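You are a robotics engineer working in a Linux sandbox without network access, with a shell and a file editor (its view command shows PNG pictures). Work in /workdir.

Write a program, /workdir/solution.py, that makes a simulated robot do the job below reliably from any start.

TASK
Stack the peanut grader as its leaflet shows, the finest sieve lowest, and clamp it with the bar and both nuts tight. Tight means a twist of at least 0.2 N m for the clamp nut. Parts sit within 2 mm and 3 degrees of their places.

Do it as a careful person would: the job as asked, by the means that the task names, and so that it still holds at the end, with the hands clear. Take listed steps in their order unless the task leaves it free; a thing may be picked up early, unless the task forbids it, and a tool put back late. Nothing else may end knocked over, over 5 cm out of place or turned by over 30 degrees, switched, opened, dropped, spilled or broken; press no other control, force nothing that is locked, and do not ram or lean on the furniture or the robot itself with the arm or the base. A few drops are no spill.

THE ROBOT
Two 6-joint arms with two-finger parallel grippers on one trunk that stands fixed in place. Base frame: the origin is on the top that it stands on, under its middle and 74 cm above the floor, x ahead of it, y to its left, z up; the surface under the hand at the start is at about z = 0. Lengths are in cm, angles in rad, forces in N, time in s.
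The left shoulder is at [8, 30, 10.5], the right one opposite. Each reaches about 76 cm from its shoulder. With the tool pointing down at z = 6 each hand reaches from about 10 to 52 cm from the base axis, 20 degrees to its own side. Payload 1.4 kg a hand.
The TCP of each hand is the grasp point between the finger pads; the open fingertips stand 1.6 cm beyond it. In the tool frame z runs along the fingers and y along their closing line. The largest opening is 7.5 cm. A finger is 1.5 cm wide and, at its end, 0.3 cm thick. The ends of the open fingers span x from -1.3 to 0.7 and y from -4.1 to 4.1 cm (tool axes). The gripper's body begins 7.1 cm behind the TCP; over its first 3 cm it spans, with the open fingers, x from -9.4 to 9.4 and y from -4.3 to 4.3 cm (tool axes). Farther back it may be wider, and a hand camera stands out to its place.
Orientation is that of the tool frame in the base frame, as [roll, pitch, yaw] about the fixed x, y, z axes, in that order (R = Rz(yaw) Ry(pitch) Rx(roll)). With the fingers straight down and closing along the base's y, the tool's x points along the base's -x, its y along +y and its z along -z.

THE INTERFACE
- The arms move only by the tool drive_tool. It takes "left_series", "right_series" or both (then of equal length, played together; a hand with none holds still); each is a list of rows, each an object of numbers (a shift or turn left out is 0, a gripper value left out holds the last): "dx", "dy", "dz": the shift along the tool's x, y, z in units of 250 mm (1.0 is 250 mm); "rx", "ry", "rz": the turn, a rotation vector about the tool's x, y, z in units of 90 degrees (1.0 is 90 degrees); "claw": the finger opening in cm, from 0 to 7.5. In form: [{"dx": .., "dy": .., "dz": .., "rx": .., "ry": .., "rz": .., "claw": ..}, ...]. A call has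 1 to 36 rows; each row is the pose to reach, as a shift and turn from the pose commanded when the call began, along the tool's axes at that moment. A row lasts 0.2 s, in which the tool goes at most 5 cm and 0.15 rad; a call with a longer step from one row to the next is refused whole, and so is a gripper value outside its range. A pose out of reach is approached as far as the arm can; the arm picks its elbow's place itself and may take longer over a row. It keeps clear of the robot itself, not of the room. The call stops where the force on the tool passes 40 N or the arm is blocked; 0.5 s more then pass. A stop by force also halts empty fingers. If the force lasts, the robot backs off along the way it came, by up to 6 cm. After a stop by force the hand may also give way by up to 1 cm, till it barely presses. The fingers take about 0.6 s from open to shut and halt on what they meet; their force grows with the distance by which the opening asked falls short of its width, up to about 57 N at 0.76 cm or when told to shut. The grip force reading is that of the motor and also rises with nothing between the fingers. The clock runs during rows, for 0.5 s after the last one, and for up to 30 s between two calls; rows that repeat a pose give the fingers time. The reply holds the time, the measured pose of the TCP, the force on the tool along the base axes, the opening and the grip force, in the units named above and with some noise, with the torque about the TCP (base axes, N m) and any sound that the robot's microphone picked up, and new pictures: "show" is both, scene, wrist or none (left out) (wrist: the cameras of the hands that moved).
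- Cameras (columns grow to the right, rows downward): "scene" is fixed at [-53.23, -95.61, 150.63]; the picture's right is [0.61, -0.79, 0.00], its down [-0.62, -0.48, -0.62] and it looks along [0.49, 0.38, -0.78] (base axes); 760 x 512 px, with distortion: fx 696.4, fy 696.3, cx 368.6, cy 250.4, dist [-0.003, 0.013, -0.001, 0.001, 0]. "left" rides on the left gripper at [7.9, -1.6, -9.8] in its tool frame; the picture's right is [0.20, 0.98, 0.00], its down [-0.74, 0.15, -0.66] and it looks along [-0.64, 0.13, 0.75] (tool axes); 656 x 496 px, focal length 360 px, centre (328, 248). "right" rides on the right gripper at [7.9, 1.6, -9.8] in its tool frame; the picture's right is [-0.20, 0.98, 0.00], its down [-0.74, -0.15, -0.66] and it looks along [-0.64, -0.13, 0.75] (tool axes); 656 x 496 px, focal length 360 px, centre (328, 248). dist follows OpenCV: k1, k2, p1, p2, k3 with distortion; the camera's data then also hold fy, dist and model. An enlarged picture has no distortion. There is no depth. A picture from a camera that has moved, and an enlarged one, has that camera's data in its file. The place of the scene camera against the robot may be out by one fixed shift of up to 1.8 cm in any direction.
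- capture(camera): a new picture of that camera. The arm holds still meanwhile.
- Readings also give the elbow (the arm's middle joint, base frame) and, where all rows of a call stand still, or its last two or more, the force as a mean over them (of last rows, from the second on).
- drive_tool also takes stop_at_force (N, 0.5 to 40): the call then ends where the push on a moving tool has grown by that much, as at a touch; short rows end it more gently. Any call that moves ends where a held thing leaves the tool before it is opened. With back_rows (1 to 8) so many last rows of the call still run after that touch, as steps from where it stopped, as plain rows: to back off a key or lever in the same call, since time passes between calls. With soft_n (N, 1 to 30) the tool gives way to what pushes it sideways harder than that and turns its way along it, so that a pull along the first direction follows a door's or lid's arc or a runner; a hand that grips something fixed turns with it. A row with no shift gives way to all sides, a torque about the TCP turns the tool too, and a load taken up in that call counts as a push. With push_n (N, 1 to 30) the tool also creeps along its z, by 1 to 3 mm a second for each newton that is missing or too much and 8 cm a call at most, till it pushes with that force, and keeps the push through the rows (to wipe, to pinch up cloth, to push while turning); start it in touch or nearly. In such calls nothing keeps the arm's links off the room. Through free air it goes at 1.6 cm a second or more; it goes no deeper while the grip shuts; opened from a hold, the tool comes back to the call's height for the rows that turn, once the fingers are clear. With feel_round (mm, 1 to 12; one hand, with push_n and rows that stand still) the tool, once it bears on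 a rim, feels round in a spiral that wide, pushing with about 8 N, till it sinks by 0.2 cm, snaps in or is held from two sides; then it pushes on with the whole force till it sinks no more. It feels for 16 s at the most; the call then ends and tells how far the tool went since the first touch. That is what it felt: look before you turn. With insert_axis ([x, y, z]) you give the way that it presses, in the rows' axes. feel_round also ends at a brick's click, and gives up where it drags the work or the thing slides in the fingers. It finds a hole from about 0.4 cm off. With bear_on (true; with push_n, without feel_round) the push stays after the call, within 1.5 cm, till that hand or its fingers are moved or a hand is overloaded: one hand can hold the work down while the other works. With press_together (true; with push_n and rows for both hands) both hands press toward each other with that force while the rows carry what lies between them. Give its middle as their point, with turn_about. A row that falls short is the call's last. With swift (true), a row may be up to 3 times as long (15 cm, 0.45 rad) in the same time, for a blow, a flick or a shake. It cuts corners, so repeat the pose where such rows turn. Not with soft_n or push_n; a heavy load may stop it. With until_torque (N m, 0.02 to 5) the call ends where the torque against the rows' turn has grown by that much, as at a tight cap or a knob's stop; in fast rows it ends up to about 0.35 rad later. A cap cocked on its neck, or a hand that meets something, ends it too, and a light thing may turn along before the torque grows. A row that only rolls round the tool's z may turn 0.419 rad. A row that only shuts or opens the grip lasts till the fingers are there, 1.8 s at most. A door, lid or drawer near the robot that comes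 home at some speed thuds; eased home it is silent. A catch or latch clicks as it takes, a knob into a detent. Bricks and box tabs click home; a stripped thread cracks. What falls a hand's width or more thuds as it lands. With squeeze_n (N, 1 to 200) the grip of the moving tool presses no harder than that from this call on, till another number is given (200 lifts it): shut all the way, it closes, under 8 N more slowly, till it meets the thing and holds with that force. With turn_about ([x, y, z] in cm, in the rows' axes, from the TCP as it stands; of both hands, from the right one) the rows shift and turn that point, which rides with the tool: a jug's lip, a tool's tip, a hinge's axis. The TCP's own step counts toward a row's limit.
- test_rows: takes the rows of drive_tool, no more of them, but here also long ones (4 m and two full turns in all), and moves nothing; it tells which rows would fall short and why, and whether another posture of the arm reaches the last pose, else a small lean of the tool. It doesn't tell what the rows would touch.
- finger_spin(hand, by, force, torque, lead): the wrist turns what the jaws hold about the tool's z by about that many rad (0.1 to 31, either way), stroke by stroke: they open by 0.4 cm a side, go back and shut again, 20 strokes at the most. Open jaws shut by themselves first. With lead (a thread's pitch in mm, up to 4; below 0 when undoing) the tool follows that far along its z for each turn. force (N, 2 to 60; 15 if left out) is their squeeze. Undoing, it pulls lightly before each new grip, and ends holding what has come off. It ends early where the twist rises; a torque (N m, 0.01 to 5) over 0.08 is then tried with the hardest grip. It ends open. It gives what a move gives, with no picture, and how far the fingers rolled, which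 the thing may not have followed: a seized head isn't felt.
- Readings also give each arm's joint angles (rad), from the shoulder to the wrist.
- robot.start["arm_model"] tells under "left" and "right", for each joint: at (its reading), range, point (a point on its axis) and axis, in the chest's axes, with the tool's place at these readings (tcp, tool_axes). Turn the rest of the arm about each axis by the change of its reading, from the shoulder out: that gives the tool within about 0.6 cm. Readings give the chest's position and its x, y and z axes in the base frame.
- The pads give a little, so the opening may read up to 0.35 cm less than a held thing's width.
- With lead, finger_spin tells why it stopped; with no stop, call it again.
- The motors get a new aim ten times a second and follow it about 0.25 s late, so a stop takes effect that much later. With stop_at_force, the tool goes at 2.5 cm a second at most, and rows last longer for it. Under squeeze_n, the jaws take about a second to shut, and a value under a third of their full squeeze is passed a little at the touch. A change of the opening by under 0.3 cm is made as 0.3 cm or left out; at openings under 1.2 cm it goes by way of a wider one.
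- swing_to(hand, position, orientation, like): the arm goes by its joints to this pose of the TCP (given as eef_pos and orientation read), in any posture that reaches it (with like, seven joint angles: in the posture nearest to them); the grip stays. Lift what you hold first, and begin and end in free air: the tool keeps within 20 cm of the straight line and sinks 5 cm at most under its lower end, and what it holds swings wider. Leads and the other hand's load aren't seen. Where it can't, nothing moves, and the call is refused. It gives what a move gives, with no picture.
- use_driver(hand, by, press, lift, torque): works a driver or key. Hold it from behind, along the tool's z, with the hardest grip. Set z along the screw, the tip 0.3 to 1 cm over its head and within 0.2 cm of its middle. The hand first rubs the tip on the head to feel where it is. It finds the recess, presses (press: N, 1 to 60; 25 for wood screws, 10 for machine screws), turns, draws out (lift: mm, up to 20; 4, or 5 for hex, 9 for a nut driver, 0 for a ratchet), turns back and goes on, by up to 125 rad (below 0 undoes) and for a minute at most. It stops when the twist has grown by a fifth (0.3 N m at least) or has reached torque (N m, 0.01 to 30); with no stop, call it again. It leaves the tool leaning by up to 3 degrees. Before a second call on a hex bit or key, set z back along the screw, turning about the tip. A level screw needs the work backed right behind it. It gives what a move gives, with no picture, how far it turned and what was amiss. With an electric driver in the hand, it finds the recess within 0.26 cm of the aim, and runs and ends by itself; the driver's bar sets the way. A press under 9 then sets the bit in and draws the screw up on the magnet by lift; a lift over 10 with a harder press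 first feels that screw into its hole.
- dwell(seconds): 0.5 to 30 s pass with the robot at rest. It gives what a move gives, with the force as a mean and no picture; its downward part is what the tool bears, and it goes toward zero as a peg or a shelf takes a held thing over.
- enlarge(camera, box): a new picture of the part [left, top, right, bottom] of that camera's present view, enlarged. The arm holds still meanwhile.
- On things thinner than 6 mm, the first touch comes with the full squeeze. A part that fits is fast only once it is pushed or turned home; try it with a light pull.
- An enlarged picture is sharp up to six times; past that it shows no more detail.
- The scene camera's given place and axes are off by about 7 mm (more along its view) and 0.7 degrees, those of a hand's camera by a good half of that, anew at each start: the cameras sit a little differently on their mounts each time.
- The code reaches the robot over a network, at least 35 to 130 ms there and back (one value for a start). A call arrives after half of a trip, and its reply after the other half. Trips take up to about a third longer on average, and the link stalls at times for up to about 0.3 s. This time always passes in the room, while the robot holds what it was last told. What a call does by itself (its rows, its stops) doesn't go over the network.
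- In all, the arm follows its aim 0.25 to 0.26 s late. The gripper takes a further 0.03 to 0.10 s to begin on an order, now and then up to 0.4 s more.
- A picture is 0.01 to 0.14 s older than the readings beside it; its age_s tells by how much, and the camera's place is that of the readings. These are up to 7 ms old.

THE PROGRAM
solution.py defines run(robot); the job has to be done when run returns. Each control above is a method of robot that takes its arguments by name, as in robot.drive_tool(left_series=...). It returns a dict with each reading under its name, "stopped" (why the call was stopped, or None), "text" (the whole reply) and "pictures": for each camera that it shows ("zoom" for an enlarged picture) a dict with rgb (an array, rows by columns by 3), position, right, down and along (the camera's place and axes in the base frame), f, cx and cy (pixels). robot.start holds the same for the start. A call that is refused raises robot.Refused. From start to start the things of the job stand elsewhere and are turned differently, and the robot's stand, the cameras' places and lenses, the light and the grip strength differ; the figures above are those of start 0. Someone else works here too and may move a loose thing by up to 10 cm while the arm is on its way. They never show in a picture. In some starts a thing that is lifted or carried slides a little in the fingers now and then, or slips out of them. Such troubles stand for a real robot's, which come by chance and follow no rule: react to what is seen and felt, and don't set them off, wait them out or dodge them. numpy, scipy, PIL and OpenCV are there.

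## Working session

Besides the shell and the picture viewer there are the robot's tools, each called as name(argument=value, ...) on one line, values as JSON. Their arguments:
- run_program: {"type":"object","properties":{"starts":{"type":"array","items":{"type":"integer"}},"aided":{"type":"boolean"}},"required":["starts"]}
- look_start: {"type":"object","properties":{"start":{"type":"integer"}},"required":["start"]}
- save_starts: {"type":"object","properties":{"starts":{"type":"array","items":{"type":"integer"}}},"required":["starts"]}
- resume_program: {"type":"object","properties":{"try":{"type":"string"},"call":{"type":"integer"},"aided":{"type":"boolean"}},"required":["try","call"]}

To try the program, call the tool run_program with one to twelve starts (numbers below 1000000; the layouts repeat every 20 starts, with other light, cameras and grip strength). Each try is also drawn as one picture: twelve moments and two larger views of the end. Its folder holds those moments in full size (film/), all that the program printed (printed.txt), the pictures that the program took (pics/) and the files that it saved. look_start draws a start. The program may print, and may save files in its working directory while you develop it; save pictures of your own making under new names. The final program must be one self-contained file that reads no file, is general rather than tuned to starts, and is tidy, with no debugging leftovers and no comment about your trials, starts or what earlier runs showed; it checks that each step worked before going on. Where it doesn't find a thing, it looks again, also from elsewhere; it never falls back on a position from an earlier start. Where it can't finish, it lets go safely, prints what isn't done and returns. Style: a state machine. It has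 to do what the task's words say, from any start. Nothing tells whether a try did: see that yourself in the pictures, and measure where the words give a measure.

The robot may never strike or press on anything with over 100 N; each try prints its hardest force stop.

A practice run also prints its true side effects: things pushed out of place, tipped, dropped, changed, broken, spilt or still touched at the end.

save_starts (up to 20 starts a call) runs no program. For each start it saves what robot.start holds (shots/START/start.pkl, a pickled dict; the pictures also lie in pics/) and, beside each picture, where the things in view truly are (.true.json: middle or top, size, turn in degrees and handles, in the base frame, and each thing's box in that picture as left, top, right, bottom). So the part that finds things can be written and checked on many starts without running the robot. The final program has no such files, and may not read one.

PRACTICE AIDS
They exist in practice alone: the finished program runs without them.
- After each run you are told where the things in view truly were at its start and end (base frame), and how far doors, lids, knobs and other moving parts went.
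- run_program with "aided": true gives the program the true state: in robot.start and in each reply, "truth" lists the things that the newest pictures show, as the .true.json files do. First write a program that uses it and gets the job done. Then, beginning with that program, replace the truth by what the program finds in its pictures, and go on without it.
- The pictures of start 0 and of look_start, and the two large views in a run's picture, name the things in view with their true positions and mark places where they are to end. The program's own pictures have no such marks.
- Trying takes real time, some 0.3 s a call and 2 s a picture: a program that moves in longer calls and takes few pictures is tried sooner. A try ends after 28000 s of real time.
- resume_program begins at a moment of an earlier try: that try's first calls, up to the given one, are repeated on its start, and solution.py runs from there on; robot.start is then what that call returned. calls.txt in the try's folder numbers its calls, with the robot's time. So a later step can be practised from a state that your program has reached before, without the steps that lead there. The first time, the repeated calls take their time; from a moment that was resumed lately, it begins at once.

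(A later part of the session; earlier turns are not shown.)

View /workdir/view/a.png

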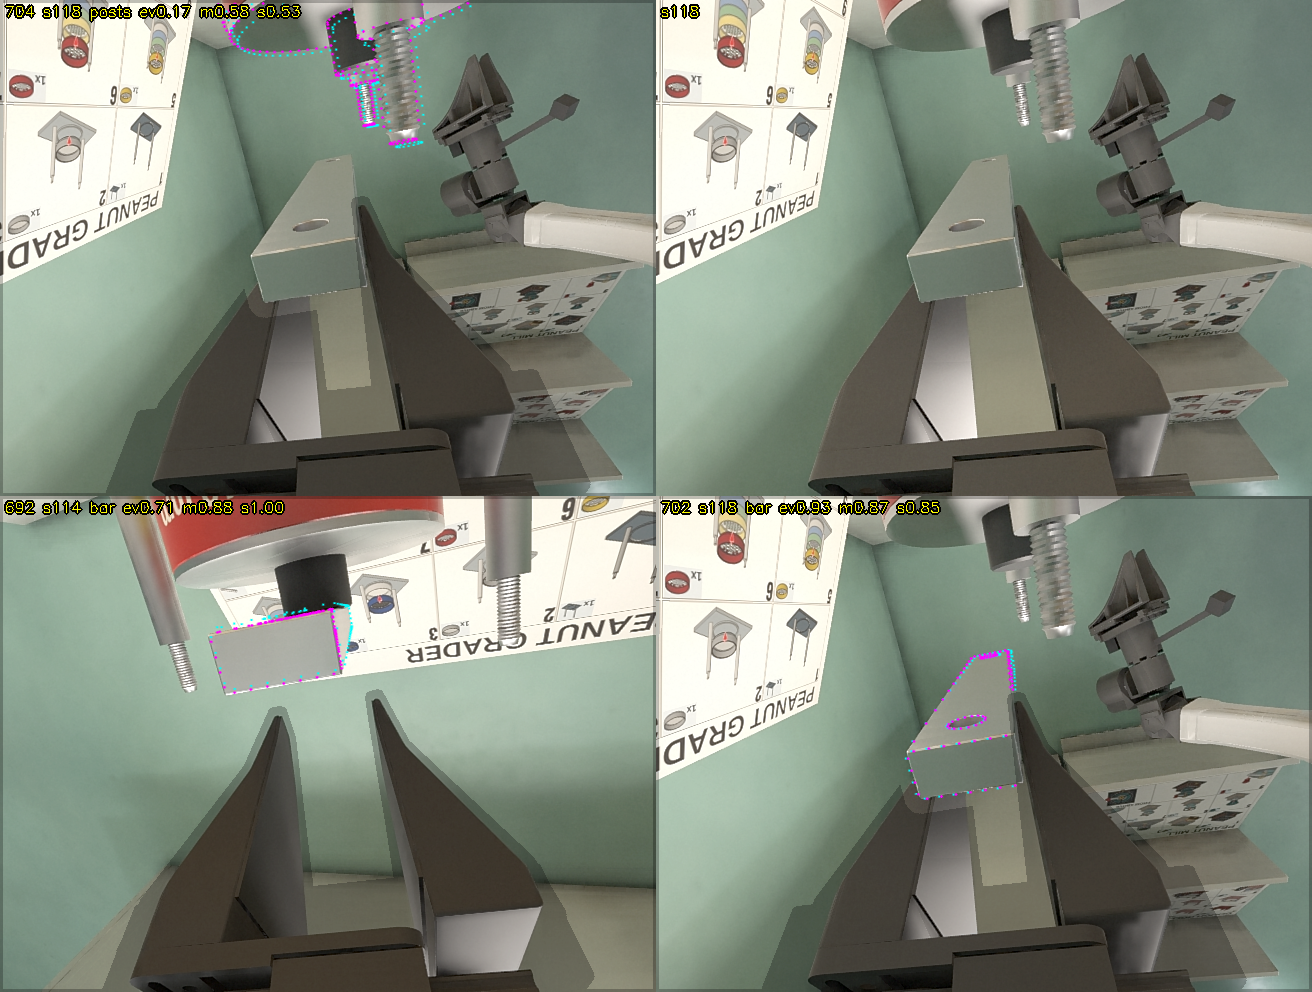

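```bash
cd /workdir; ls; wc -l src/*; cat build.sh; cat solution.py
```

```text
__pycache__
build.sh
lib
main.py
pics
runs
shots
solution.py
src
src_bak_028
src_bak_032
src_bak_032b
src_bak_035
src_bak_037
src_bak_039
start0
view
    17 src/00_head.py
   215 src/10_geometry.py
   205 src/20_shapes.py
   171 src/30_world.py
   301 src/40_plans.py
   349 src/50_vision.py
   232 src/60_arm.py
   293 src/70_eyes.py
   654 src/80_job.py
     2 src/90_run.py
  2439 total
#!/bin/bash
cd /workdir; python - <<'P'
import glob
open('main.py','w').write('\n\n\n'.join(open(f).read().strip('\n') for f in sorted(glob.glob('src/[0-9]*.py')))+'\n')
P
import sys; sys.path.insert(0,'/workdir/lib')
from dev import *
def run(robot):
    drive(robot,lambda job,name: job.troubles>6 or time.time()-T0>3600 or sum(job.setbacks.values())>12,which(robot))
```

```bash
cd /workdir; cat src/80_job*
```

```text
# ---------------------------------------------------------------------------------------------------
# The job, as a state machine: each state is a method that gives the next state

NESTING, NEST_PLAY = RING_HEIGHT - SKIRT, 0.11
NUT_SEAT, BAR_HOVER = SHOULDER + BAR_HEIGHT, 1.6
NUT_SQUEEZES = (30, 42, SQUEEZE)
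SLIP_TWIST, TIGHT_TWIST, LEAST_TWIST = 0.16, 0.36, 0.27
MOST_TROUBLES, MOST_SETBACKS, MOST_STROKES = 30, 20, 280
WIDTHS = {"lid": (2.2, 3.0), "bar": (1.9, 2.7), **{name: (2.2, 3.1) for name in NUTS},
          **{name: (0.12, 0.9) for name in STACK[:-1]}}


@dataclass
class Spin:
    """How the turning of a nut stands.

    Idles are the twists read at the ends of easy strokes; drift is how the nut seems to move along a stroke.
    """
    stroke: Stroke
    idles: list = None
    nut: np.ndarray = None
    drift: np.ndarray = None
    count: int = 0
    slips: int = 0


class Job:
    def __init__(self, robot):
        self.robot = robot
        commands = {}
        self.world = World({hand: Arm(robot, hand, commands) for hand in SIDE})
        self.eyes = Eyes(robot, self.world)
        self.shots = []
        self.name = None
        self.plan = None
        self.tight = []
        self.setbacks = {}
        self.stops = {}
        self.failures = []
        self.calibrated = False
        self.target = None
        self.trouble = None
        self.troubles = 0
        self.last_seen = None
        self.spin = None
        self.strokes = 0

    def work(self):
        state = self.lift_hands
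        while state is not None:
            try:
                state = state()
            except (Trouble, self.robot.Refused) as trouble:
                self.trouble, state = trouble, self.recover

    # ----- shared moves

    def travel(self, arm, goal, want=2.5):
        self.make_way(arm)
        arm.follow(self.world.route(arm, goal, want))

    def is_parked(self, arm):
        return norm(offset(arm.tool, rest_pose(self.world, arm))[:3]) < 6

    def park(self, arm):
        if not self.is_parked(arm):
            arm.follow(self.world.route(arm, rest_pose(self.world, arm), 3.0))

    def park_both(self):
        for arm in sorted(self.world.arms.values(), key=lambda arm: abs(arm.tool[1, 3])):
            self.park(arm)

    def make_way(self, arm):
        for other in self.world.arms.values():
            if other is not arm:
                self.park(other)

    def view(self, arm, target, nearest, farthest, merit):
        """Take a picture of a point from the pose that merit likes best; None if the arm can't see it."""
        self.make_way(arm)
        tools = view_poses(self.world, arm, target, nearest, farthest, arm.opening)
        if len(tools) == 0:
            return None
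        self.travel(arm, tools[np.argmax(merit(tools))], 3.0)
        return self.eyes.without_robot(arm.look())

    def sweep(self, middle, half, count, shots=()):
        """Pictures of a rectangle from the hands' cameras that make up for what the shots at hand lack."""
        places = vector(*grid(*(np.linspace(centre - reach, centre + reach, 15) for centre, reach in zip(middle, half))), BOARD_TOP)
        self.park_both()
        taken = []
        for arm, tool in plan_sweep(self.world, places, shots, count):
            self.travel(arm, tool, 3.0)
            taken.append(self.eyes.without_robot(arm.look()))
        return taken

    # ----- getting to know the place

    def lift_hands(self):
        """Raise the hands straight up till they are above the posts; they lean as the wrists' ranges need it."""
        for arm in self.world.arms.values():
            self.eyes.calibrate_mount(arm, self.robot.start["pictures"][arm.hand])
            x, y, z, heading, lean, roll = to_params(arm.tool)
            heights = np.linspace(z, max(z, 28.0), 12)
            arm.open(2.0)
            arm.follow(from_params(vector(x, y, heights, heading, np.maximum(lean, (heights - 13) * 2.5 * DEG), roll)))
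        return self.survey

    def survey(self):
        """Look round from above for the stand and the board."""
        self.shots = self.sweep(WORK_MIDDLE, (13, 42), 6)
        self.eyes.find_stand(self.shots)
        self.eyes.find_board(self.shots)
        return self.calibrate

    def calibrate(self):
        """Let each hand's camera see the stand from several sides, till its joint offsets are known."""
        things = self.world.things
        for arm in self.world.arms.values():
            used = []

            def merit(tools):
                joints = joints_for(arm.hand, tools)
                fresh = np.min([norm(joints - old) for old in used] + [np.full(len(tools), 1.3)], axis=0)
                return fresh - 0.15 * norm(joints - arm.joints) - 9 * (len(used) < 1) * (tools[:, 2, 3] < 24)

            for _ in range(9):
                shot = self.view(arm, things["stand"][:3, 3] + 4 * UP, 22, 38, merit)
                if shot is not None and self.eyes.learn_stand(shot) is not None:
                    used.append(shot.joints)
                    self.shots.append(shot)
                if len(used) == 4:
                    break
            else:
                raise Trouble(f"the {arm.hand} camera does not find the stand")
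        self.calibrated = True
        return self.take_stock

    def take_stock(self):
        """Find the board exactly, and every part, in the pictures so far and in some that fill their gaps."""
        eyes = self.eyes
        shots = eyes.recall(self.shots)
        shots += self.sweep(self.world.things["board"][:2, 3] - [4, 0], BOARD_HALF[::-1] + 5, 6, shots)
        self.park_both()
        eyes.find_board(shots)
        eyes.align_scene_camera(eyes.overview())
        for name in SIEVES + ("lid", "pan", "bar") + NUTS:
            eyes.spot(name, shots, *eyes.area())
        self.shots = []
        return self.choose

    # ----- picking a part up

    def choose(self):
        """Take up the first piece of the job that is not done yet."""
        for self.name in PARTS:
            if self.name not in self.world.built:
                self.park_both()
                self.eyes.review(self.eyes.overview(1))
                return self.reach if self.name in self.world.things else self.find
            if self.name in NUTS and self.name not in self.tight:
                return self.take_nut
        return self.finish

    def find(self):
        """Look for the part round the place where it was last, then everywhere."""
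        world, eyes, name = self.world, self.eyes, self.name
        self.park_both()
        world.things.pop(name, None)
        areas = [(*eyes.area(), 10)]
        if self.last_seen is not None:
            areas.insert(0, (self.last_seen[:2], (14, 14), 3))
        self.last_seen, shots = None, []
        heights = [0.0, 2.0] + [world.things[top][2, 3] - BOARD_TOP + above for top in world.built[-1:] if top not in NUTS
                                for above in (1.0, SHAPES[top].height) if above > 1 or top == "lid"]
        for middle, half, count in areas:
            shots += self.sweep(middle, half, count, shots)
            for other in PARTS:
                if other not in world.things and other != name:
                    eyes.spot(other, shots, middle, half)
            if eyes.spot(name, shots, middle, half, heights):
                return self.reach
        world.empty_places = []
        raise Trouble(f"the {name} is nowhere to be seen")

    def seats(self):
        """The poses in which the part may end, in the stand's axes."""
        things, name = self.world.things, self.name
        if name in STACK:
            level = STACK.index(name)
            below = apply(inverse(things["stand"]), things[STACK[level - 1] if level else "stand"][:3, 3])
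            return [flat(*nearest_within(np.zeros(2), below[:2], 0.8 * NEST_PLAY), PLATE_TOP + NESTING * level)]
        if name == "bar":
            return [flat(0, 0, SHOULDER)]
        taken = [apply(inverse(things["stand"]), things[nut][:3, 3])[0] for nut in NUTS if nut in self.world.built]
        return [flat(x, 0, NUT_SEAT) for x in (POST_X, -POST_X) if all(x * other < 0 for other in taken)]

    def grip(self):
        plan = self.plan
        frame, heading = self.world.things[plan.name], plan.heading
        if slant(frame) > TUMBLED:
            return tumbled_grip(frame, heading, plan.lean)
        if plan.name == "bar":
            headings = headings_for("bar", frame, 5)
            heading = headings[np.abs(wrap(headings - heading)).argmin()]
        return grip_pose(plan.name, frame, heading, plan.lean, plan.side)

    def reach(self):
        """Choose a grip, go above it and look whether the part lies as thought."""
        world, name = self.world, self.name
        stand, thought = world.things["stand"], world.things[name]
        self.park_both()
        world.things[name] = shifted(thought, world.sinking(name) * UP)
        if slant(thought) < TUMBLED:
            toll = 0.3 + 0.25 * self.stops.get(name, 0) ** 2
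            plan = plan_transfer(world, name, [stand @ seat for seat in self.seats()], toll, self.failures)
        elif name in NUTS:
            plan = plan_righting(world, name)
        else:
            raise Trouble(f"the {name} has fallen over")
        self.plan, plan.goal = plan, inverse(stand) @ plan.goal
        plan.arm.open(grip_opening(name))
        self.travel(plan.arm, shifted(self.grip(), HOVER * UP))
        shot = plan.arm.look()
        if not self.eyes.measure(name, shot):
            world.empty_places.append((name, centre_of(name, thought)))
            self.note_setback()
            return self.reach if self.eyes.spot(name, [shot], thought[:2, 3], (14, 14)) else self.find
        self.eyes.review(shot)
        frame = world.things[name]
        way_in = shifted(self.grip(), DESCENT + world.sinking(name) * UP)
        rooms = world.clearance(plan.arm, way_in, grip_opening(name), touch=world.bearers(frame) | {name})
        if norm(frame[:3, 3] - thought[:3, 3]) > 1.5 or frame[:3, 2] @ thought[:3, 2] < np.cos(20 * DEG) or rooms.min() < 0:
            self.note_setback()
            return self.reach
        return self.grasp

    def grasp(self):
        """Close the fingers on the part, lift it and see how it lies in them."""
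        world, name, arm = self.world, self.name, self.plan.arm
        grip = self.grip()
        arm.line(shifted(grip, 3.2 * UP))
        arm.settle(shifted(grip, 3.2 * UP), 0.15, 2)
        if not self.eyes.measure(name, arm.look()) or norm(offset(grip, self.grip())[:3]) > 1:
            raise Trouble(f"the {name} has moved")
        grip = self.grip()
        arm.follow(through(arm.tool, shifted(grip, np.outer([2.4, 0.3, 0], UP)), 0.8))
        arm.shut(NUT_SQUEEZES[0] if name in NUTS else SQUEEZE)
        if not self.holds(arm):
            raise Trouble(f"the fingers missed the {name}")
        arm.load = Load(name, inverse(grip) @ world.things.pop(name))
        arm.line(shifted(arm.tool, (HOVER - 2) * UP))
        if not (self.holds(arm) and self.eyes.in_hand(arm, arm.look())):
            raise Trouble(f"the {name} is not in the hand")
        return self.carry

    def holds(self, arm):
        least, most = WIDTHS[self.name]
        return least < arm.opening < most

    # ----- putting it in its place

    def seat_tool(self, stand):
        return tool_for(self.plan.arm.load, stand @ self.plan.goal, self.plan.hold)

    def sight(self, sure=True):
        """Measure load and stand in one picture; gives the step from the load to its goal."""
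        arm = self.plan.arm
        shot = arm.look()
        if not (self.holds(arm) and self.eyes.in_hand(arm, shot)):
            raise Trouble(f"the {self.name} is not in the hand")
        stand = self.eyes.learn_stand(shot, sure)
        if stand is None and sure:
            raise Trouble("the stand is out of sight")
        self.target = self.seat_tool(self.world.things["stand"] if stand is None else stand)
        return offset(arm.tool @ arm.load.frame, self.target @ arm.load.frame)

    def carry(self):
        """Bring the part to where its way in begins."""
        world, plan, arm = self.world, self.plan, self.plan.arm
        stand = world.things["stand"]
        goal = stand @ plan.goal
        way = goal[:3, 3] - (arm.tool @ arm.load.frame)[:3, 3]
        if plan.final and plan.name in STACK and norm(way[:2]) < 1.5 and way[2] > -5:
            plan.hold = inverse(goal) @ shifted(arm.tool, way)
            return self.align
        if plan.final and plan.name in NUTS:
            stroke = best_stroke(world, [arm], [plan.lean], shifted(goal, UP))
            self.spin, plan.hold = Spin(stroke), inverse(goal) @ stroke.tools(goal)[0]
        self.target = self.seat_tool(stand)
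        shifts = approach(plan.name, arm.hand, self.target, plan.side, stand) if plan.final else np.outer([2.5, 0], UP)
        self.travel(arm, shifted(self.target, shifts[0]), 2.0)
        if not plan.final and plan.goal[2, 3] < SHOULDER / 2:
            return self.set_down
        self.sight(sure=False)
        if plan.final and plan.name in STACK:
            arm.line(shifted(self.target, shifts[1]))
            self.sight(sure=False)
            arm.follow(through(arm.tool, shifted(self.target, shifts[2:-2]), 1.5))
        return self.align

    def gap(self):
        """How far above its goal the load first meets something."""
        if not self.plan.final:
            return 0.0
        return COLLAR if self.name == "pan" else SKIRT if self.name in STACK else POST_TOP - self.plan.goal[2, 3]

    def standing(self, error):
        """How far above its goal the load's highest side stands, given the step that would take it there."""
        return min(SHAPES[self.name].radius, POST_X) * norm(error[3:5]) - error[2]

    @staticmethod
    def astray(error):
        """How far at most the bar's holes are from the studs, given the step that would take it to its goal."""
        return norm([norm(error[:2]), POST_X * error[5]]) + 0.4 * min(norm(error[:2]), POST_X * abs(error[5]))

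    def align(self):
        """Hover just above the goal till the picture shows the part square over it, or the bar beside it."""
        arm, name = self.plan.arm, self.name
        on_studs = self.plan.final and name not in STACK
        hover, tolerance = (self.gap() + 0.45) * UP, 0.08 if on_studs else 0.12
        if on_studs and name == "bar":
            hover, tolerance = (self.gap() + BAR_HOVER) * UP + beside(arm.hand, self.target), 0.3
        for attempt in range(7):
            error = self.sight() + np.r_[hover, 0, 0, 0]
            if norm(error[:2]) < tolerance + 0.015 * attempt and abs(error[2]) < 0.25 and norm(error[3:]) < (1.2 + 0.4 * attempt) * DEG:
                break
            if norm(error[:3]) > 0.4:
                arm.line(shifted(self.target, hover), 0.6)
            arm.settle(shifted(self.target, hover), 0.05, 5)
        return self.lower if not on_studs else self.thread if name == "bar" else self.start_nut
< truncated lines 332-360 >
...of its seat."""
        self.note_setback()
        rise = self.gap() + 1.2 + error[2] + SHAPES[self.name].radius * norm(error[3:5])
        self.plan.arm.line(shifted(self.plan.arm.tool, max(rise, 1.2) * UP), 0.5)
        self.plan.troubles += 1
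        if self.plan.troubles > 4:
            raise Trouble(f"the {self.name} does not go in")
        return self.align

    def thread(self):
        """Move the bar over the studs and let it down in steps, as long as both its ends follow."""
        arm, gap = self.plan.arm, self.gap()
        arm.line(shifted(self.target, (gap + BAR_HOVER) * UP), 0.6)
        for height in (1.1, 0.5, 0.5, 0.5):
            arm.settle(shifted(self.target, (gap + height) * UP), 0.05, 6)
            error = self.sight(sure=False)
            if height < 1 and self.astray(error) < 0.12:
                break
        self.eyes.calibration.loosen(0.05, 0.3 * DEG)
        for height in (gap - 0.55, gap - 1.1, 0.6, 0.0):
            if self.astray(error) > 0.7:
                return self.try_again(error)
            arm.line(shifted(self.target, height * UP), 0.2, free=False)
            error = self.sight(sure=False)
            if self.standing(error) > max(height, 0.2) + 0.4:
                return self.feel_for_studs
        arm.relax()
        return self.release

    def feel_for_studs(self):
        """Press on a bar that has not dropped onto the studs, and feel round with it."""
        error = self.sight(sure=False)
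        for _ in range(2):
            if self.astray(error) > 0.7 or norm(error[3:5]) > 9 * DEG:
                break
            self.plan.arm.feel_round(10)
            self.eyes.calibration.loosen(0.1, 0.6 * DEG)
            error = self.sight(sure=False)
            if self.astray(error) < 0.6 and (-error[2] < 0.6 or self.standing(error) < 1.2):
                return self.release
        return self.try_again(error)

    def set_down(self):
        self.plan.arm.line(shifted(self.target, -0.4 * UP), 0.6, free=False)
        self.plan.arm.relax()
        return self.release

    def open_hand(self, arm):
        arm.open(release_opening(self.name))
        if arm.load is not None:
            self.world.things[arm.load.name], arm.load = arm.tool @ arm.load.frame, None

    def let_go(self, arm):
        """Open the fingers and lift them off the part."""
        self.open_hand(arm)
        arm.line(shifted(arm.tool, RETREAT * UP), 1.0)

    def release(self):
        """Let go. A part that was only put down on its way is measured for the next grip."""
        world, plan, name = self.world, self.plan, self.name
        self.let_go(plan.arm)
        if plan.final:
            return self.inspect
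        self.stops[name] = self.stops.get(name, 0) + 1
        if slant(plan.goal) > 0.01:
            self.note_setback()
            world.things[name] = flat(*centre_of(name, world.things[name])[:2], BOARD_TOP)
        self.last_seen = world.things[name][:3, 3]
        return self.reach if self.eyes.measure(name, plan.arm.look()) else self.find

    def nearest_seat(self, frame):
        """The part's seat nearest to a pose, in the stand's axes and as high as a nut may stand; and how far off it is."""
        within = inverse(self.world.things["stand"]) @ frame
        lying, across = within[:3, 3], 2 * POST_X * abs(within[1, 0]) * (self.name == "bar")
        x, _, z = min((seat[:3, 3] for seat in self.seats()), key=lambda place: norm(place - lying))
        seat = flat(x, 0, np.clip(lying[2], z, POST_TOP)) if self.name in NUTS else flat(0, 0, z)
        return seat, norm(seat[:3, 3] - lying) + across

    def look_down(self, arm, seat):
        """The part's pose near a seat, in the stand's axes, as a picture from above shows it; or None."""
        stand, shape = self.world.things["stand"], SHAPES[self.name]
        top = apply(stand @ seat, shape.height * UP)
        marks = np.vstack([apply(stand @ seat, shape.balls[:, :3]), apply(stand, np.vstack(SHAPES["stand"].edges)[::5, :3])])

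        def merit(tools):
            cameras = tools @ arm.mount
            rays = cameras[:, :3, 3] - top
            shown = clarity(arm.shot(self.robot.start["pictures"][arm.hand]), marks, cameras).mean(1)
            return 2 * shown + rays[:, 2] / norm(rays) - 0.02 * norm(rays) - 0.15 * norm(joints_for(arm.hand, tools) - arm.joints)

        shot = self.view(arm, top, *((15, 24) if self.name in NUTS else (20, 32)), merit)
        seen = None if shot is None else self.eyes.learn_stand(shot, bare=self.name not in NUTS)
        return None if seen is None else self.eyes.placed(self.name, shot, seen, seat)

    def inspect(self):
        """Look from above how the part sits, with both hands if in doubt; one that sits well counts as built."""
        world, name = self.world, self.name
        seat, _ = self.nearest_seat(world.things[name])
        play = min(0.35, 0.16 + 0.015 * self.setbacks.get(name, 0)) if name in STACK[1:] else 0.7 if name in NUTS else 0.35
        errors = []
        for arm in sorted(world.arms.values(), key=self.is_parked):
            found = self.look_down(arm, seat)
            if found is None:
                continue
            errors.append(offset(seat, pose(upright(found[:3, 2]), found[:3, 3])))
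            error = np.mean(errors, axis=0)
            if name in NUTS:
                sits = -0.3 < seat[2, 3] + error[2] - NUT_SEAT < POST_TOP - NUT_SEAT + 0.2 and norm(error[3:]) < 10 * DEG
            else:
                sits = abs(error[2]) < 0.3 and norm(error[3:]) < 2.3 * DEG
            if sits and norm(error[:2]) < play:
                self.count_as_built(shifted(seat, error[:3] * [1, 1, name in NUTS]))
                return self.choose
        self.note_setback()
        if not errors:
            self.last_seen = world.things[name][:3, 3]
            return self.find
        world.things[name] = world.things["stand"] @ nudged(seat, error)
        return self.reach

    def count_as_built(self, frame):
        """Note a part's pose, given in the stand's axes; the rings under it can lie only so far off it."""
        things, name = self.world.things, self.name
        things[name] = things["stand"] @ frame
        for under in self.world.built[::-1] if name in STACK else ():
            place = nearest_within(things[under][:2, 3], things[name][:2, 3], NEST_PLAY + 0.03)
            things[under], name = flat(*place, things[under][2, 3]), under
        self.world.built.append(self.name)

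    def note_setback(self):
        self.setbacks[self.name] = self.setbacks.get(self.name, 0) + 1
        if self.setbacks[self.name] > MOST_SETBACKS:
            raise Trouble(f"the {self.name} gave too much trouble")

    # ----- the nuts

    def start_nut(self):
        """Press the nut onto the stud's tip, feel round with it unless it sinks onto it, and give it its first stroke."""
        arm, stroke = self.plan.arm, self.spin.stroke
        angles = np.arange(0, stroke.last - stroke.first, -4 * DEG)
        pressed = shifted(self.target, (self.gap() - 0.6) * UP)
        arm.line(pressed, 0.2, free=False)
        arm.follow(orbit(pressed, self.target @ arm.load.frame, angles[:4]), free=False)
        self.eyes.calibration.loosen(0.05, 0.3 * DEG)
        error = self.sight()
        if -error[2] > self.gap() - 0.17:
            arm.feel_round(8)
            error = self.sight()
        if not 0.17 < self.gap() + error[2] < 0.6 or norm(error[:2]) > 0.6:
            return self.try_again(error)
        arm.follow(orbit(shifted(arm.tool, -0.3 * UP), arm.tool @ arm.load.frame, angles[:-3]), free=False)
        arm.relax()
        return self.release

    def see_nut(self, arm):
        """The nut's pose on its stud as this hand's camera shows it; a nut that has come off is a trouble."""
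        world, name = self.world, self.name
        shot = arm.look()
        stand = self.eyes.learn_stand(shot)
        if stand is None:
            raise Trouble("the stand is out of sight")
        x, _, height = apply(inverse(world.things["stand"]), world.things[name][:3, 3])
        found = self.eyes.placed(name, shot, stand, flat(np.sign(x) * POST_X, 0, height))
        if found is None or norm(found[:2, 3] - [np.sign(x) * POST_X, 0]) > 1.2:
            world.built.remove(name)
            raise Trouble(f"the {name} is not on its stud")
        seat = flat(np.sign(x) * POST_X, 0, max(NUT_SEAT, found[2, 3]))
        world.things[name] = world.things["stand"] @ seat
        return stand @ seat

    def take_nut(self):
        """Bring the open fingers round the nut and go through a stroke with them, to learn its idle twist."""
        world = self.world
        self.park_both()
        stroke = best_stroke(world, world.arms.values(), LEANS[3:], world.things[self.name])
        arm = stroke.arm
        arm.open(release_opening(self.name))
        self.travel(arm, shifted(stroke.tools(world.things[self.name])[0], 2.5 * UP), 2.0)
        arm.follow(through(arm.tool, shifted(stroke.tools(self.see_nut(arm))[0], np.outer([2, 0], UP)), 0.8))
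        at_first = self.see_nut(arm)
        arm.follow(stroke.tools(at_first))
        idle = arm.twist
        at_last = self.see_nut(arm)
        self.spin = Spin(stroke, [idle], at_first, at_last[:3, 3] - at_first[:3, 3])
        arm.follow(stroke.tools(at_first)[::-1])
        return self.turn_nut

    def turn_nut(self):
        """One stroke. Near the seat it goes in pieces, with a harder grip after each slip, till the twist is enough."""
        spin, arm = self.spin, self.spin.stroke.arm
        self.strokes, spin.count = self.strokes + 1, spin.count + 1
        if self.strokes > MOST_STROKES:
            self.trouble = f"the {self.name} does not get tight"
            return self.finish
        if spin.count % 3 == 0:
            spin.nut = self.see_nut(arm)
        standing, tools = self.world.things[self.name][2, 3] - BOARD_TOP - NUT_SEAT, spin.stroke.tools(spin.nut)
        tools = shifted(tools, np.outer(np.linspace(0, 1, len(tools)), spin.drift))
        pressed = shifted(tools, -min(0.45, 0.15 + 0.03 * spin.count) * (standing > 0.6) * UP)
        arm.settle(tools[0], 0.15, 3)
        tight, done = False, 0
        while done < len(tools) and not tight:
            if done == 0 or 0 < spin.slips < len(NUT_SQUEEZES):
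                arm.shut(NUT_SQUEEZES[min(spin.slips, len(NUT_SQUEEZES) - 1)])
            if not self.holds(arm):
                raise Trouble(f"the fingers missed the {self.name}")
            piece = pressed[done:] if standing > 0.25 else pressed[done:done + 3]
            arm.follow(piece, free=False)
            done, twist = done + len(piece), arm.twist - np.median(spin.idles)
            spin.slips += twist > SLIP_TWIST
            tight = twist > (TIGHT_TWIST if spin.slips < len(NUT_SQUEEZES) + 3 else LEAST_TWIST)
        if twist < SLIP_TWIST:
            spin.idles.append(arm.twist)
        arm.relax()
        arm.open(release_opening(self.name))
        self.eyes.calibration.loosen(0.03, 0.2 * DEG)
        if not tight:
            arm.follow(tools[::-1])
            return self.turn_nut
        self.see_nut(arm)
        if self.world.things[self.name][2, 3] - BOARD_TOP - NUT_SEAT > 0.2:
            raise Trouble(f"the {self.name} binds above its seat")
        self.tight.append(self.name)
        arm.line(shifted(arm.tool, 2.5 * UP))
        return self.choose

    # ----- troubles, and the end

    def recover(self):
        """After a trouble, go on with what is still held, or clear the hands and look for the part anew."""
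        world, name = self.world, self.name
        self.troubles += 1
        if self.troubles > MOST_TROUBLES:
            return self.finish if self.troubles < MOST_TROUBLES + 3 else self.report
        if not self.calibrated:
            return self.calibrate if "stand" in world.things else self.survey
        if name is None:
            return self.take_stock
        self.eyes.calibration.loosen(0.3, 2 * DEG)
        for arm in world.arms.values():
            if arm.load is not None and self.holds(arm):
                self.plan.troubles += 1
                self.rise(arm)
                if self.plan.troubles < 3 and self.eyes.in_hand(arm, arm.look()):
                    return self.carry
                self.failures += [self.plan] * 2
                self.put_down(arm)
            elif arm.load is not None or not self.is_parked(arm):
                lost = arm.load is not None
                self.failures += [self.plan] if self.plan is not None and not lost else []
                self.open_hand(arm)
                if lost and self.nearest_seat(world.things[name])[1] > 4:
                    self.last_seen = world.things.pop(name)[:3, 3]
                self.rise(arm)
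        if name in world.built or name not in world.things:
            return self.choose
        if self.nearest_seat(world.things[name])[1] < 4:
            return self.inspect
        self.last_seen = world.things[name][:3, 3]
        return self.reach if self.troubles % 2 else self.find

    def rise(self, arm):
        """Lift the hand by as much as there is room for."""
        tools = shifted(arm.tool, np.outer(np.arange(0, 4.1, 0.5), UP))
        rooms = self.world.clearance(arm, tools, arm.opening, arm.load)
        count = np.argmin(np.r_[rooms >= min(rooms[0] - 0.3, 0.5), False])
        arm.follow(tools[:count:2], free=False)

    def put_down(self, arm):
        """Set the load down where there is most room for it and for the hand."""
        world, load = self.world, arm.load
        turns = flat(0, 0, 0, np.linspace(0, 2 * np.pi, 24 if SHAPES[load.name].round else 2, endpoint=False))
        stops = stops_for(world, load.name) + [world.things["stand"] @ self.plan.goal] * (not self.plan.final)
        tools = np.array([stop @ turns @ inverse(load.frame) for stop in stops])
        rooms = np.array([world.clearance(arm, shifted(options[:, None], DESCENT), release_opening(load.name), touch=world.bearers(stop))
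                          for stop, options in zip(stops, tools)]).min(-1)
        merit = np.minimum(rooms, 2.5) - 0.01 * norm(tools[..., :3, 3] - arm.tool[:3, 3])
        tool = tools.reshape(-1, 4, 4)[merit.argmax()]
        self.travel(arm, shifted(tool, 3.5 * UP), 2.0)
        arm.line(shifted(tool, -0.2 * UP), 0.6, free=False)
        arm.relax()
        self.let_go(arm)

    def finish(self):
        """Put down whatever is still held and take the hands clear."""
        for arm in self.world.arms.values():
            if arm.load is not None:
                self.put_down(arm)
        self.park_both()
        return self.report

    def report(self):
        undone = [f"the {name} is not in its place" for name in PARTS if name not in self.world.built]
        undone += [f"the {name} is not tight" for name in NUTS if name not in self.tight]
        print(f"Not done ({self.trouble}): {'; '.join(undone)}." if undone else "The grader is stacked and clamped.")
```

```bash
cd /workdir; sed -n 330,362p src/80_job.py; cat src/70_eyes.py
```

```text
            arm.settle(shifted(self.target, hover), 0.05, 5)
        return self.lower if not on_studs else self.thread if name == "bar" else self.start_nut

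    def lower(self):
        """Bring the part down onto its seat and check that it got there."""
        arm = self.plan.arm
        arm.line(shifted(self.target, -0.35 * UP), 0.3, free=False)
        self.eyes.calibration.loosen(0.05, 0.3 * DEG)
        if self.plan.final:
            self.plan.goal = flat(0, 0, self.plan.goal[2, 3])
        error = self.sight()
        if self.standing(error) > max(0.3, self.gap() - 0.12):
            return self.try_again(error)
        if self.name in STACK[1:] and norm(error[:2]) > 0.1:
            return self.centre
        arm.relax()
        return self.release

    def centre(self):
        """Hold a part that has gone in just off its seat, and bring it onto the stand's axis."""
        arm = self.plan.arm
        arm.line(shifted(self.target, 0.2 * UP), 0.3, free=False)
        for _ in range(2):
            arm.settle(shifted(self.target, 0.2 * UP), 0.05, 5)
            error = self.sight()
            if norm(error[:2]) < 0.09 and error[2] > -0.4:
                break
        return self.release if error[2] > -0.45 else self.try_again(error)

    def try_again(self, error):
        """Lift a part that did not go in clear of its seat."""
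        self.note_setback()
        rise = self.gap() + 1.2 + error[2] + SHAPES[self.name].radius * norm(error[3:5])
# ---------------------------------------------------------------------------------------------------
# Finding and measuring things

VIEWS = 3


def is_sound(fit, matched=0.45, seen=0.2):
    return fit.matched > matched and fit.seen > seen and fit.evidence > 0.55 * fit.seen


def is_there(fit, seen=0.2):
    """Whether a thing is where it was expected; if its edges fit well, colours that it mirrors do not count against it."""
    return is_sound(fit, seen=seen) or fit.matched > 0.72 and fit.seen > seen and fit.sharpness > 0.4 * fit.seen


def best_of(fits):
    return max((fit for fit in fits if fit is not None), key=lambda fit: fit.merit, default=None)


def closest_of(fits):
    return max(fits, key=lambda fit: fit.closeness)


class Eyes:
    """Keeps the world's things up to date from the three cameras."""

    def __init__(self, robot, world):
        self.robot, self.world = robot, world
        self.calibration = Calibration(world)
        picture = robot.start["pictures"]["scene"]
        self.scene_camera, self.scene_gains = camera_pose(picture), white_balance(picture["rgb"])

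    def without_robot(self, shot):
        """Blank the arms in a shot; a hand's own gripper is blanked already."""
        for arm in self.world.arms.values():
            links, gripper = arm_balls(arm.hand, arm.joints + arm.offsets, arm.opening)
            shot.blank_balls(links if arm is shot.arm else np.vstack([links, gripper]))
        return shot

    def overview(self, count=2):
        """The work area from the scene camera, put together from count by count enlarged pictures."""
        whole = self.robot.start["pictures"]["scene"]
        size = np.array(whole["rgb"].shape[1::-1])
        middle, half = self.area()
        corners = np.column_stack(grid(*np.transpose([middle - half, middle + half]), [0, 5]))
        pixels = np.clip(Shot(whole, self.scene_camera, self.scene_gains).pixels(corners), 0, size)
        span = size * np.clip((np.ptp(pixels, axis=0) / size).max(), 0.4, 1)
        first, tile = np.clip((pixels.min(0) + pixels.max(0) - span) / 2, 0, size - span), span / count
        tiles = [[self.robot.enlarge(camera="scene", box=np.r_[corner, corner + tile].tolist())["pictures"]["zoom"]
                  for corner in (first + tile * [column, row] for column in range(count))] for row in range(count)]
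        rgb = np.vstack([np.hstack([picture["rgb"] for picture in row]) for row in tiles])
        return self.without_robot(Shot(tiles[0][0] | {"rgb": rgb}, self.scene_camera, self.scene_gains))

    def area(self):
        """The middle and the half sides of the rectangle in which things may lie."""
        if "board" not in self.world.things:
            return WORK_MIDDLE, WORK_HALF
        return np.array([WORK_MIDDLE[0], self.world.things["board"][1, 3]]), np.array([WORK_HALF[0], 49.0])

    def recall(self, shots):
        """The shots, with their cameras where the calibration now puts them."""
        for shot in shots:
            shot.camera = self.calibration.camera(shot, self.calibration.state)
        return shots

    def calibrate_mount(self, arm, picture):
        shapes = {"fingers": finger_shape(arm.opening)}
        shot = arm.shot(picture, masked=False)
        fit = locate(shot, {"fingers": arm.tool}, ["fingers"], spread(0.45, 0.45, 0.7, 0.7), shapes=shapes)
        if fit.matched > 0.5:
            self.calibration.observe(shot, lambda state: self.calibration.tool(shot, state), fit)

    def find_stand(self, shots):
        """Find the stand anywhere in the shots, and learn from all that show it."""
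        fits = {}
        for shot in shots:
            guesses = scan([shot], "stand", WORK_MIDDLE + [4, 0], (14, 35), BOARD_TOP, 3)
            fits[shot] = best_of(self.fit_stand(shot, {"stand": guess}) for guess in guesses)
        shots = sorted((shot for shot in shots if fits[shot] is not None), key=lambda shot: -fits[shot].merit)
        if not shots or not is_sound(fits[shots[0]], 0.55, 0.4):
            raise Trouble("the stand is not in sight")
        frame = fits[shots[0]].frame
        self.world.things["stand"] = flat(*frame[:2, 3], BOARD_TOP, bearing(frame[:3, 0]))
        self.calibration.reset_stand(frame, 5.0, 8 * DEG)
        for shot in shots:
            self.learn_stand(*self.recall([shot]), may_have_moved=False)

    def fit_stand(self, shot, scene):
        """Fit the stand, with what is built on it, from a rough guess."""
        names, fits = list(scene), []
        for doubt in (spread(1.5, 1.2, 2.5, 5), spread(0.7, 0.7, 2, 3)):
            fits.append(locate(shot, scene | self.carried(shot.arm), names, doubt))
            scene = {name: fits[-1].frame @ inverse(scene["stand"]) @ scene[name] for name in names}
        return best_of(fits)

    def see_stand(self, shot, bare):
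        """Fit the stand, bare or with what is built on it, where it is expected."""
        scene = self.world.things | self.carried(shot.arm)
        names = [name for name in ["stand"] + self.world.built * (not bare)
                 if name not in NUTS and shot.shows(apply(scene[name], SHAPES[name].edges[0][:, :3])).mean() > 0.2]
        if "stand" not in names:
            scene["posts"], names = scene.pop("stand"), ["posts"] + names
        doubt = 2 * self.calibration.doubt(shot) + spread(0.1, 0.05, 0.2, 0.4)
        fit = locate(shot, scene, names, doubt)
        if fit.matched < 0.7 and fit.seen > 0.2:
            wider = locate(shot, scene, names, 4 * doubt)
            return wider if wider.closeness > fit.closeness + 0.1 else fit
        return fit

    def seek_stand(self, shot, may_have_moved):
        """Look for the stand all round the place where it was thought to be."""
        things, calibration = self.world.things, self.calibration
        stand, fits = things["stand"], []
        for guess in [stand] + scan([shot], "stand", stand[:2, 3], (14, 14), BOARD_TOP):
            guess = flat(*guess[:3, 3], bearing(stand[:3, 0]) + wrap(offset(stand, guess)[5], np.pi))
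            fits.append(self.fit_stand(shot, {name: guess @ inverse(stand) @ things[name] for name in ["stand"] + self.world.built}))
        fit = best_of(fits)
        if not is_sound(fit, 0.55):
            return None
        step = offset(stand, fit.frame)
        if step @ np.linalg.solve(calibration.doubt(shot) + fit.covariance, step) > 30:
            if not may_have_moved:
                return None
            calibration.reset_stand(fit.frame, 3.0, 5 * DEG)
        return fit

    def learn_stand(self, shot, seek=True, may_have_moved=True, bare=False):
        """Take the stand from a hand camera's shot; gives its pose as that shot shows it, or None."""
        fit = self.see_stand(shot, bare)
        if not is_there(fit, 0.1):
            fit = self.seek_stand(shot, may_have_moved) if seek or fit.seen > 0.35 else None
        if fit is None:
            return None
        arm, mount = shot.arm, shot.arm.mount
        self.calibration.observe(shot, self.calibration.stand, fit)
        if arm.load is not None:
            arm.load.frame = arm.mount @ inverse(mount) @ arm.load.frame
        old, shot.camera = shot.camera, self.calibration.camera(shot, self.calibration.state)
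        return shot.camera @ inverse(old) @ fit.frame

    def find_board(self, shots):
        """Find the board under the stand, and fit it in one shot after another."""
        things = self.world.things
        guesses = scan(self.recall(shots), "board", things["stand"][:2, 3], (14, 21), 0.0, 1)
        if not guesses:
            raise Trouble("the board is not in sight")
        things["board"], doubt = guesses[0], spread(1.5, 0.01, 0.01, 1.5)
        for shot in shots[::-1]:
            fit = locate(shot, things, ["board"], doubt + spread(0.2, 0.15, 0.15, 0.3))
            if is_sound(fit, 0.4, 0.03):
                things["board"], doubt = flat(*fit.frame[:2, 3], 0, bearing(fit.frame[:3, 0])), fit.covariance

    def align_scene_camera(self, shot):
        """Correct the scene camera's pose by board and stand, which the hands have measured; gives whether that worked."""
        for doubt in (spread(1.5, 1.5, 0.9, 0.9), spread(0.6, 0.6, 0.3, 0.3)):
            fit = locate(shot, self.world.things, ["board", "stand"], doubt, shot.camera)
            if is_sound(fit, 0.3):
                self.scene_camera = shot.camera = shot.camera @ inverse(fit.frame) @ shot.camera
        return is_sound(fit, 0.3)

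    @staticmethod
    def carried(arm):
        return {} if arm.load is None else {arm.load.name: arm.tool @ arm.load.frame}

    def resting(self, name, frame, doubt=1.5):
        """The poses in which a thing may lie at about this place: flat, or leaning on the board's edge."""
        shape, board = SHAPES[name], self.world.things["board"]
        gap = edge_gap(board, frame[:3, 3])
        overlap = (edge_gap(board, apply(frame, shape.balls[:, :3])) + shape.balls[:, 3]).max()
        x, y, yaw = *frame[:2, 3], bearing(frame[:3, 0])
        poses = [flat(x, y, BOARD_TOP if gap > -1 else 0, yaw)]
        if overlap > -0.3 * doubt and gap < doubt and name not in NUTS:
            within = apply(inverse(board), frame[:3, 3])[:2]
            axis = (BOARD_HALF - np.abs(within)).argmin()
            out = board[:3, axis] * np.sign(within[axis])
            out = out if shape.round else frame[:3, 0] * np.sign(out @ frame[:3, 0])
            poses.append(pose(upright(UP + out / shape.radius) @ turn(2, yaw), [x, y, 0.95]))
        return poses

    def verify(self, name, frame, shots, doubt):
        """Fit a guess in the shots that show it best; the scores are those of all these shots together."""
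        shape, scene = SHAPES[name], self.world.things
        clear = {shot: clarity(shot, apply(frame, shape.balls[:, :3])).mean() for shot in shots}
        views = sorted((shot for shot in shots if clear[shot] > 0.05), key=lambda shot: -clear[shot])[:VIEWS]
        fits = []
        for shot in views[:1] + views:
            pivot = pose(frame[:3, :3], centre_of(name, frame))
            fit = locate(shot, scene | {name: frame}, [name], doubt, pivot, rough=True)
            fit.frame = fit.frame @ inverse(pivot) @ frame
            if not fits or is_sound(fit) and fit.merit > best_of(fits).merit:
                frame = fit.frame
            fits.append(fit)
            doubt = np.minimum(doubt, spread(0.2 + 0.04 * shape.radius, 0.3, 4, 4))
        if not fits:
            return Fit(np.zeros(6), doubt, frame=frame)
        best, shares = best_of(fits[1:]), np.array([fit.seen for fit in fits[1:]]) + 1e-6
        matched = np.average([fit.matched for fit in fits[1:]], weights=shares)
        evidence = sum(fit.evidence for fit in fits[1:]) / shares.sum() * shares.max()
        return replace(best, evidence=evidence, matched=matched, seen=shares.max())

    def search(self, name, shots, middle, half, heights=None):
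        """The best fit of a loose part that lies flat, or in any way at one of some heights; or None."""
        shape = SHAPES[name]
        if heights is None:
            guesses = [(frame, spread(0.2 + 0.1 * shape.radius, 0.2, 1 + 3 * (slant(frame) > 0), 0.01 if shape.round else 4))
                       for guess in scan(shots, name, middle, half, 0.0, 6, world=self.world) for frame in self.resting(name, guess)]
        else:
            guesses = [(frame, spread(0.2 * shape.radius, 0.2 * shape.radius, 10, 10))
                       for z in heights for frame in scan(shots, name, middle, half, z, 10, True, self.world)]
        fits = [self.verify(name, frame, shots, doubt) for frame, doubt in guesses]
        self.debug = fits
        fits = [fit for fit in fits if is_sound(fit, 0.5, 0.3) and fit.evidence > 1.05 * fit.seen and self.world.is_open(name, fit.frame)]
        return max(fits, key=lambda fit: fit.merit / (fit.seen + 0.3), default=None)

    def spot(self, name, shots, middle, half, heights=(0.0,)):
        """Search shots for a loose part and note its place; gives whether it was found."""
        self.world.things.pop(name, None)
        fit = self.search(name, shots, middle, half)
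        if fit is None or name in NUTS and fit.matched < 0.68:
            fit = best_of([fit, self.search(name, shots, middle, half, heights)])
        if fit is not None:
            self.world.things[name] = fit.frame
        return fit is not None

    def review(self, shot):
        """Follow up loose parts that the shot no longer shows in their places; gives whether any had moved."""
        things, moved = self.world.things, False
        for name in PARTS:
            if name in self.world.built or name not in things or things[name][2, 3] > 2 * BOARD_TOP:
                continue
            old = locate(shot, things, [name], spread(0.7, 0.3, 1, 0.01 if SHAPES[name].round else 3), rough=True)
            if old.seen > 0.5 and not is_sound(old, 0.6):
                new = self.search(name, [shot], things[name][:2, 3], (14, 14))
                if new is not None and is_sound(new, 0.6) and new.merit > old.merit + 0.6:
                    things[name], moved = new.frame, True
        return moved

    def measure(self, name, shot):
        """A close look at a part before it is gripped; gives whether it is there."""
        things, shape = self.world.things, SHAPES[name]
        frame = things[name]
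        yaw = 0.01 if shape.round and slant(frame) < TUMBLED else 4

        def near(guess):
            return locate(shot, things | {name: guess}, [name], spread(0.7, 0.3, 1 if slant(guess) < 2 * DEG else 4, yaw))

        fit = near(frame)
        if frame[2, 3] < 2 * BOARD_TOP and slant(frame) < TUMBLED and edge_gap(things["board"], frame[:3, 3]) < shape.radius + 1:
            rests = self.resting(name, fit.frame, 0.6) if is_sound(fit, 0.55) else self.resting(name, frame)
            plausible = [fit] if slant(fit.frame) < 4 * DEG or len(rests) > 1 else []
            fit = best_of([near(rest) for rest in rests] + plausible)
        if not is_sound(fit, 0.55, 0.4):
            fit = best_of([fit, locate(shot, things, [name], spread(1.3, 0.8, 7, yaw))])
        if name in NUTS and not is_sound(fit, 0.8, 0.4):
            fit = best_of([fit, self.search(name, [shot], frame[:2, 3], (7, 7), [0.0])])
        if is_sound(fit, 0.45, 0.3):
            things[name] = fit.frame
        return is_sound(fit, 0.45, 0.3)

    def in_hand(self, arm, shot):
        """Measure how the load lies in the fingers, allowing for more and more slip; gives whether it was seen there."""
        name = arm.load.name
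        tool = shot.camera @ inverse(arm.mount)
        frame = tool @ clamped(arm.load)
        grip = pose(frame[:3, :3], apply(tool, np.array([0, 0, 0.8])))
        axes = np.kron(np.eye(2), tool[:3, :3])
        fits = []

        def end_on(fit):
            """Seen end on, the bar's edges fall onto each other and match far too well."""
            eye = apply(inverse(fit.frame @ inverse(grip) @ frame), shot.camera[:3, 3])
            return name == "bar" and -0.4 < eye[2] < BAR_HEIGHT + 0.4

        for scale in (0.3, 1, 2, 4, 5, 6, 7)[not arm.load.measured:]:
            slide = 0.1 if name == "bar" or name in NUTS else 0.15
            slack = np.array([slide, 0.02, slide, 0.4 * DEG, 2 * DEG, 0.4 * DEG]) * scale + [0, 0.02, 0, 0.4 * DEG, 0, 0.4 * DEG]
            fits.append(locate(shot, self.world.things | {name: frame}, [name], axes @ np.diag(slack ** 2) @ axes.T, grip))
            fit = max(fits, key=lambda fit: fit.closeness - 0.3 * norm(fit.step[:3]) - end_on(fit))
            if is_there(fit) and fit.matched > (0.88 if scale < 1 else 0.8 if scale < 4 else 0.65):
                break
        if is_there(fit):
            arm.load = Load(name, inverse(tool) @ fit.frame @ inverse(grip) @ frame, True)
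        return is_there(fit)

    def placed(self, name, shot, stand, expected):
        """A part's pose on the stand, in the stand's axes, from a shot that shows the stand at that pose; or None."""
        change = stand @ inverse(self.world.things["stand"])
        scene = {other: change @ frame for other, frame in self.world.things.items()} | {name: stand @ expected}
        yaw = 0.01 if SHAPES[name].round else 2
        fit = locate(shot, scene, [name], spread(0.2, 0.2, 1.5, yaw))
        if not is_sound(fit, 0.7):
            fit = closest_of([fit, locate(shot, scene, [name], spread(0.6, 0.6, 5, 3 * yaw))])
        return inverse(stand) @ fit.frame if is_there(fit) else None
```

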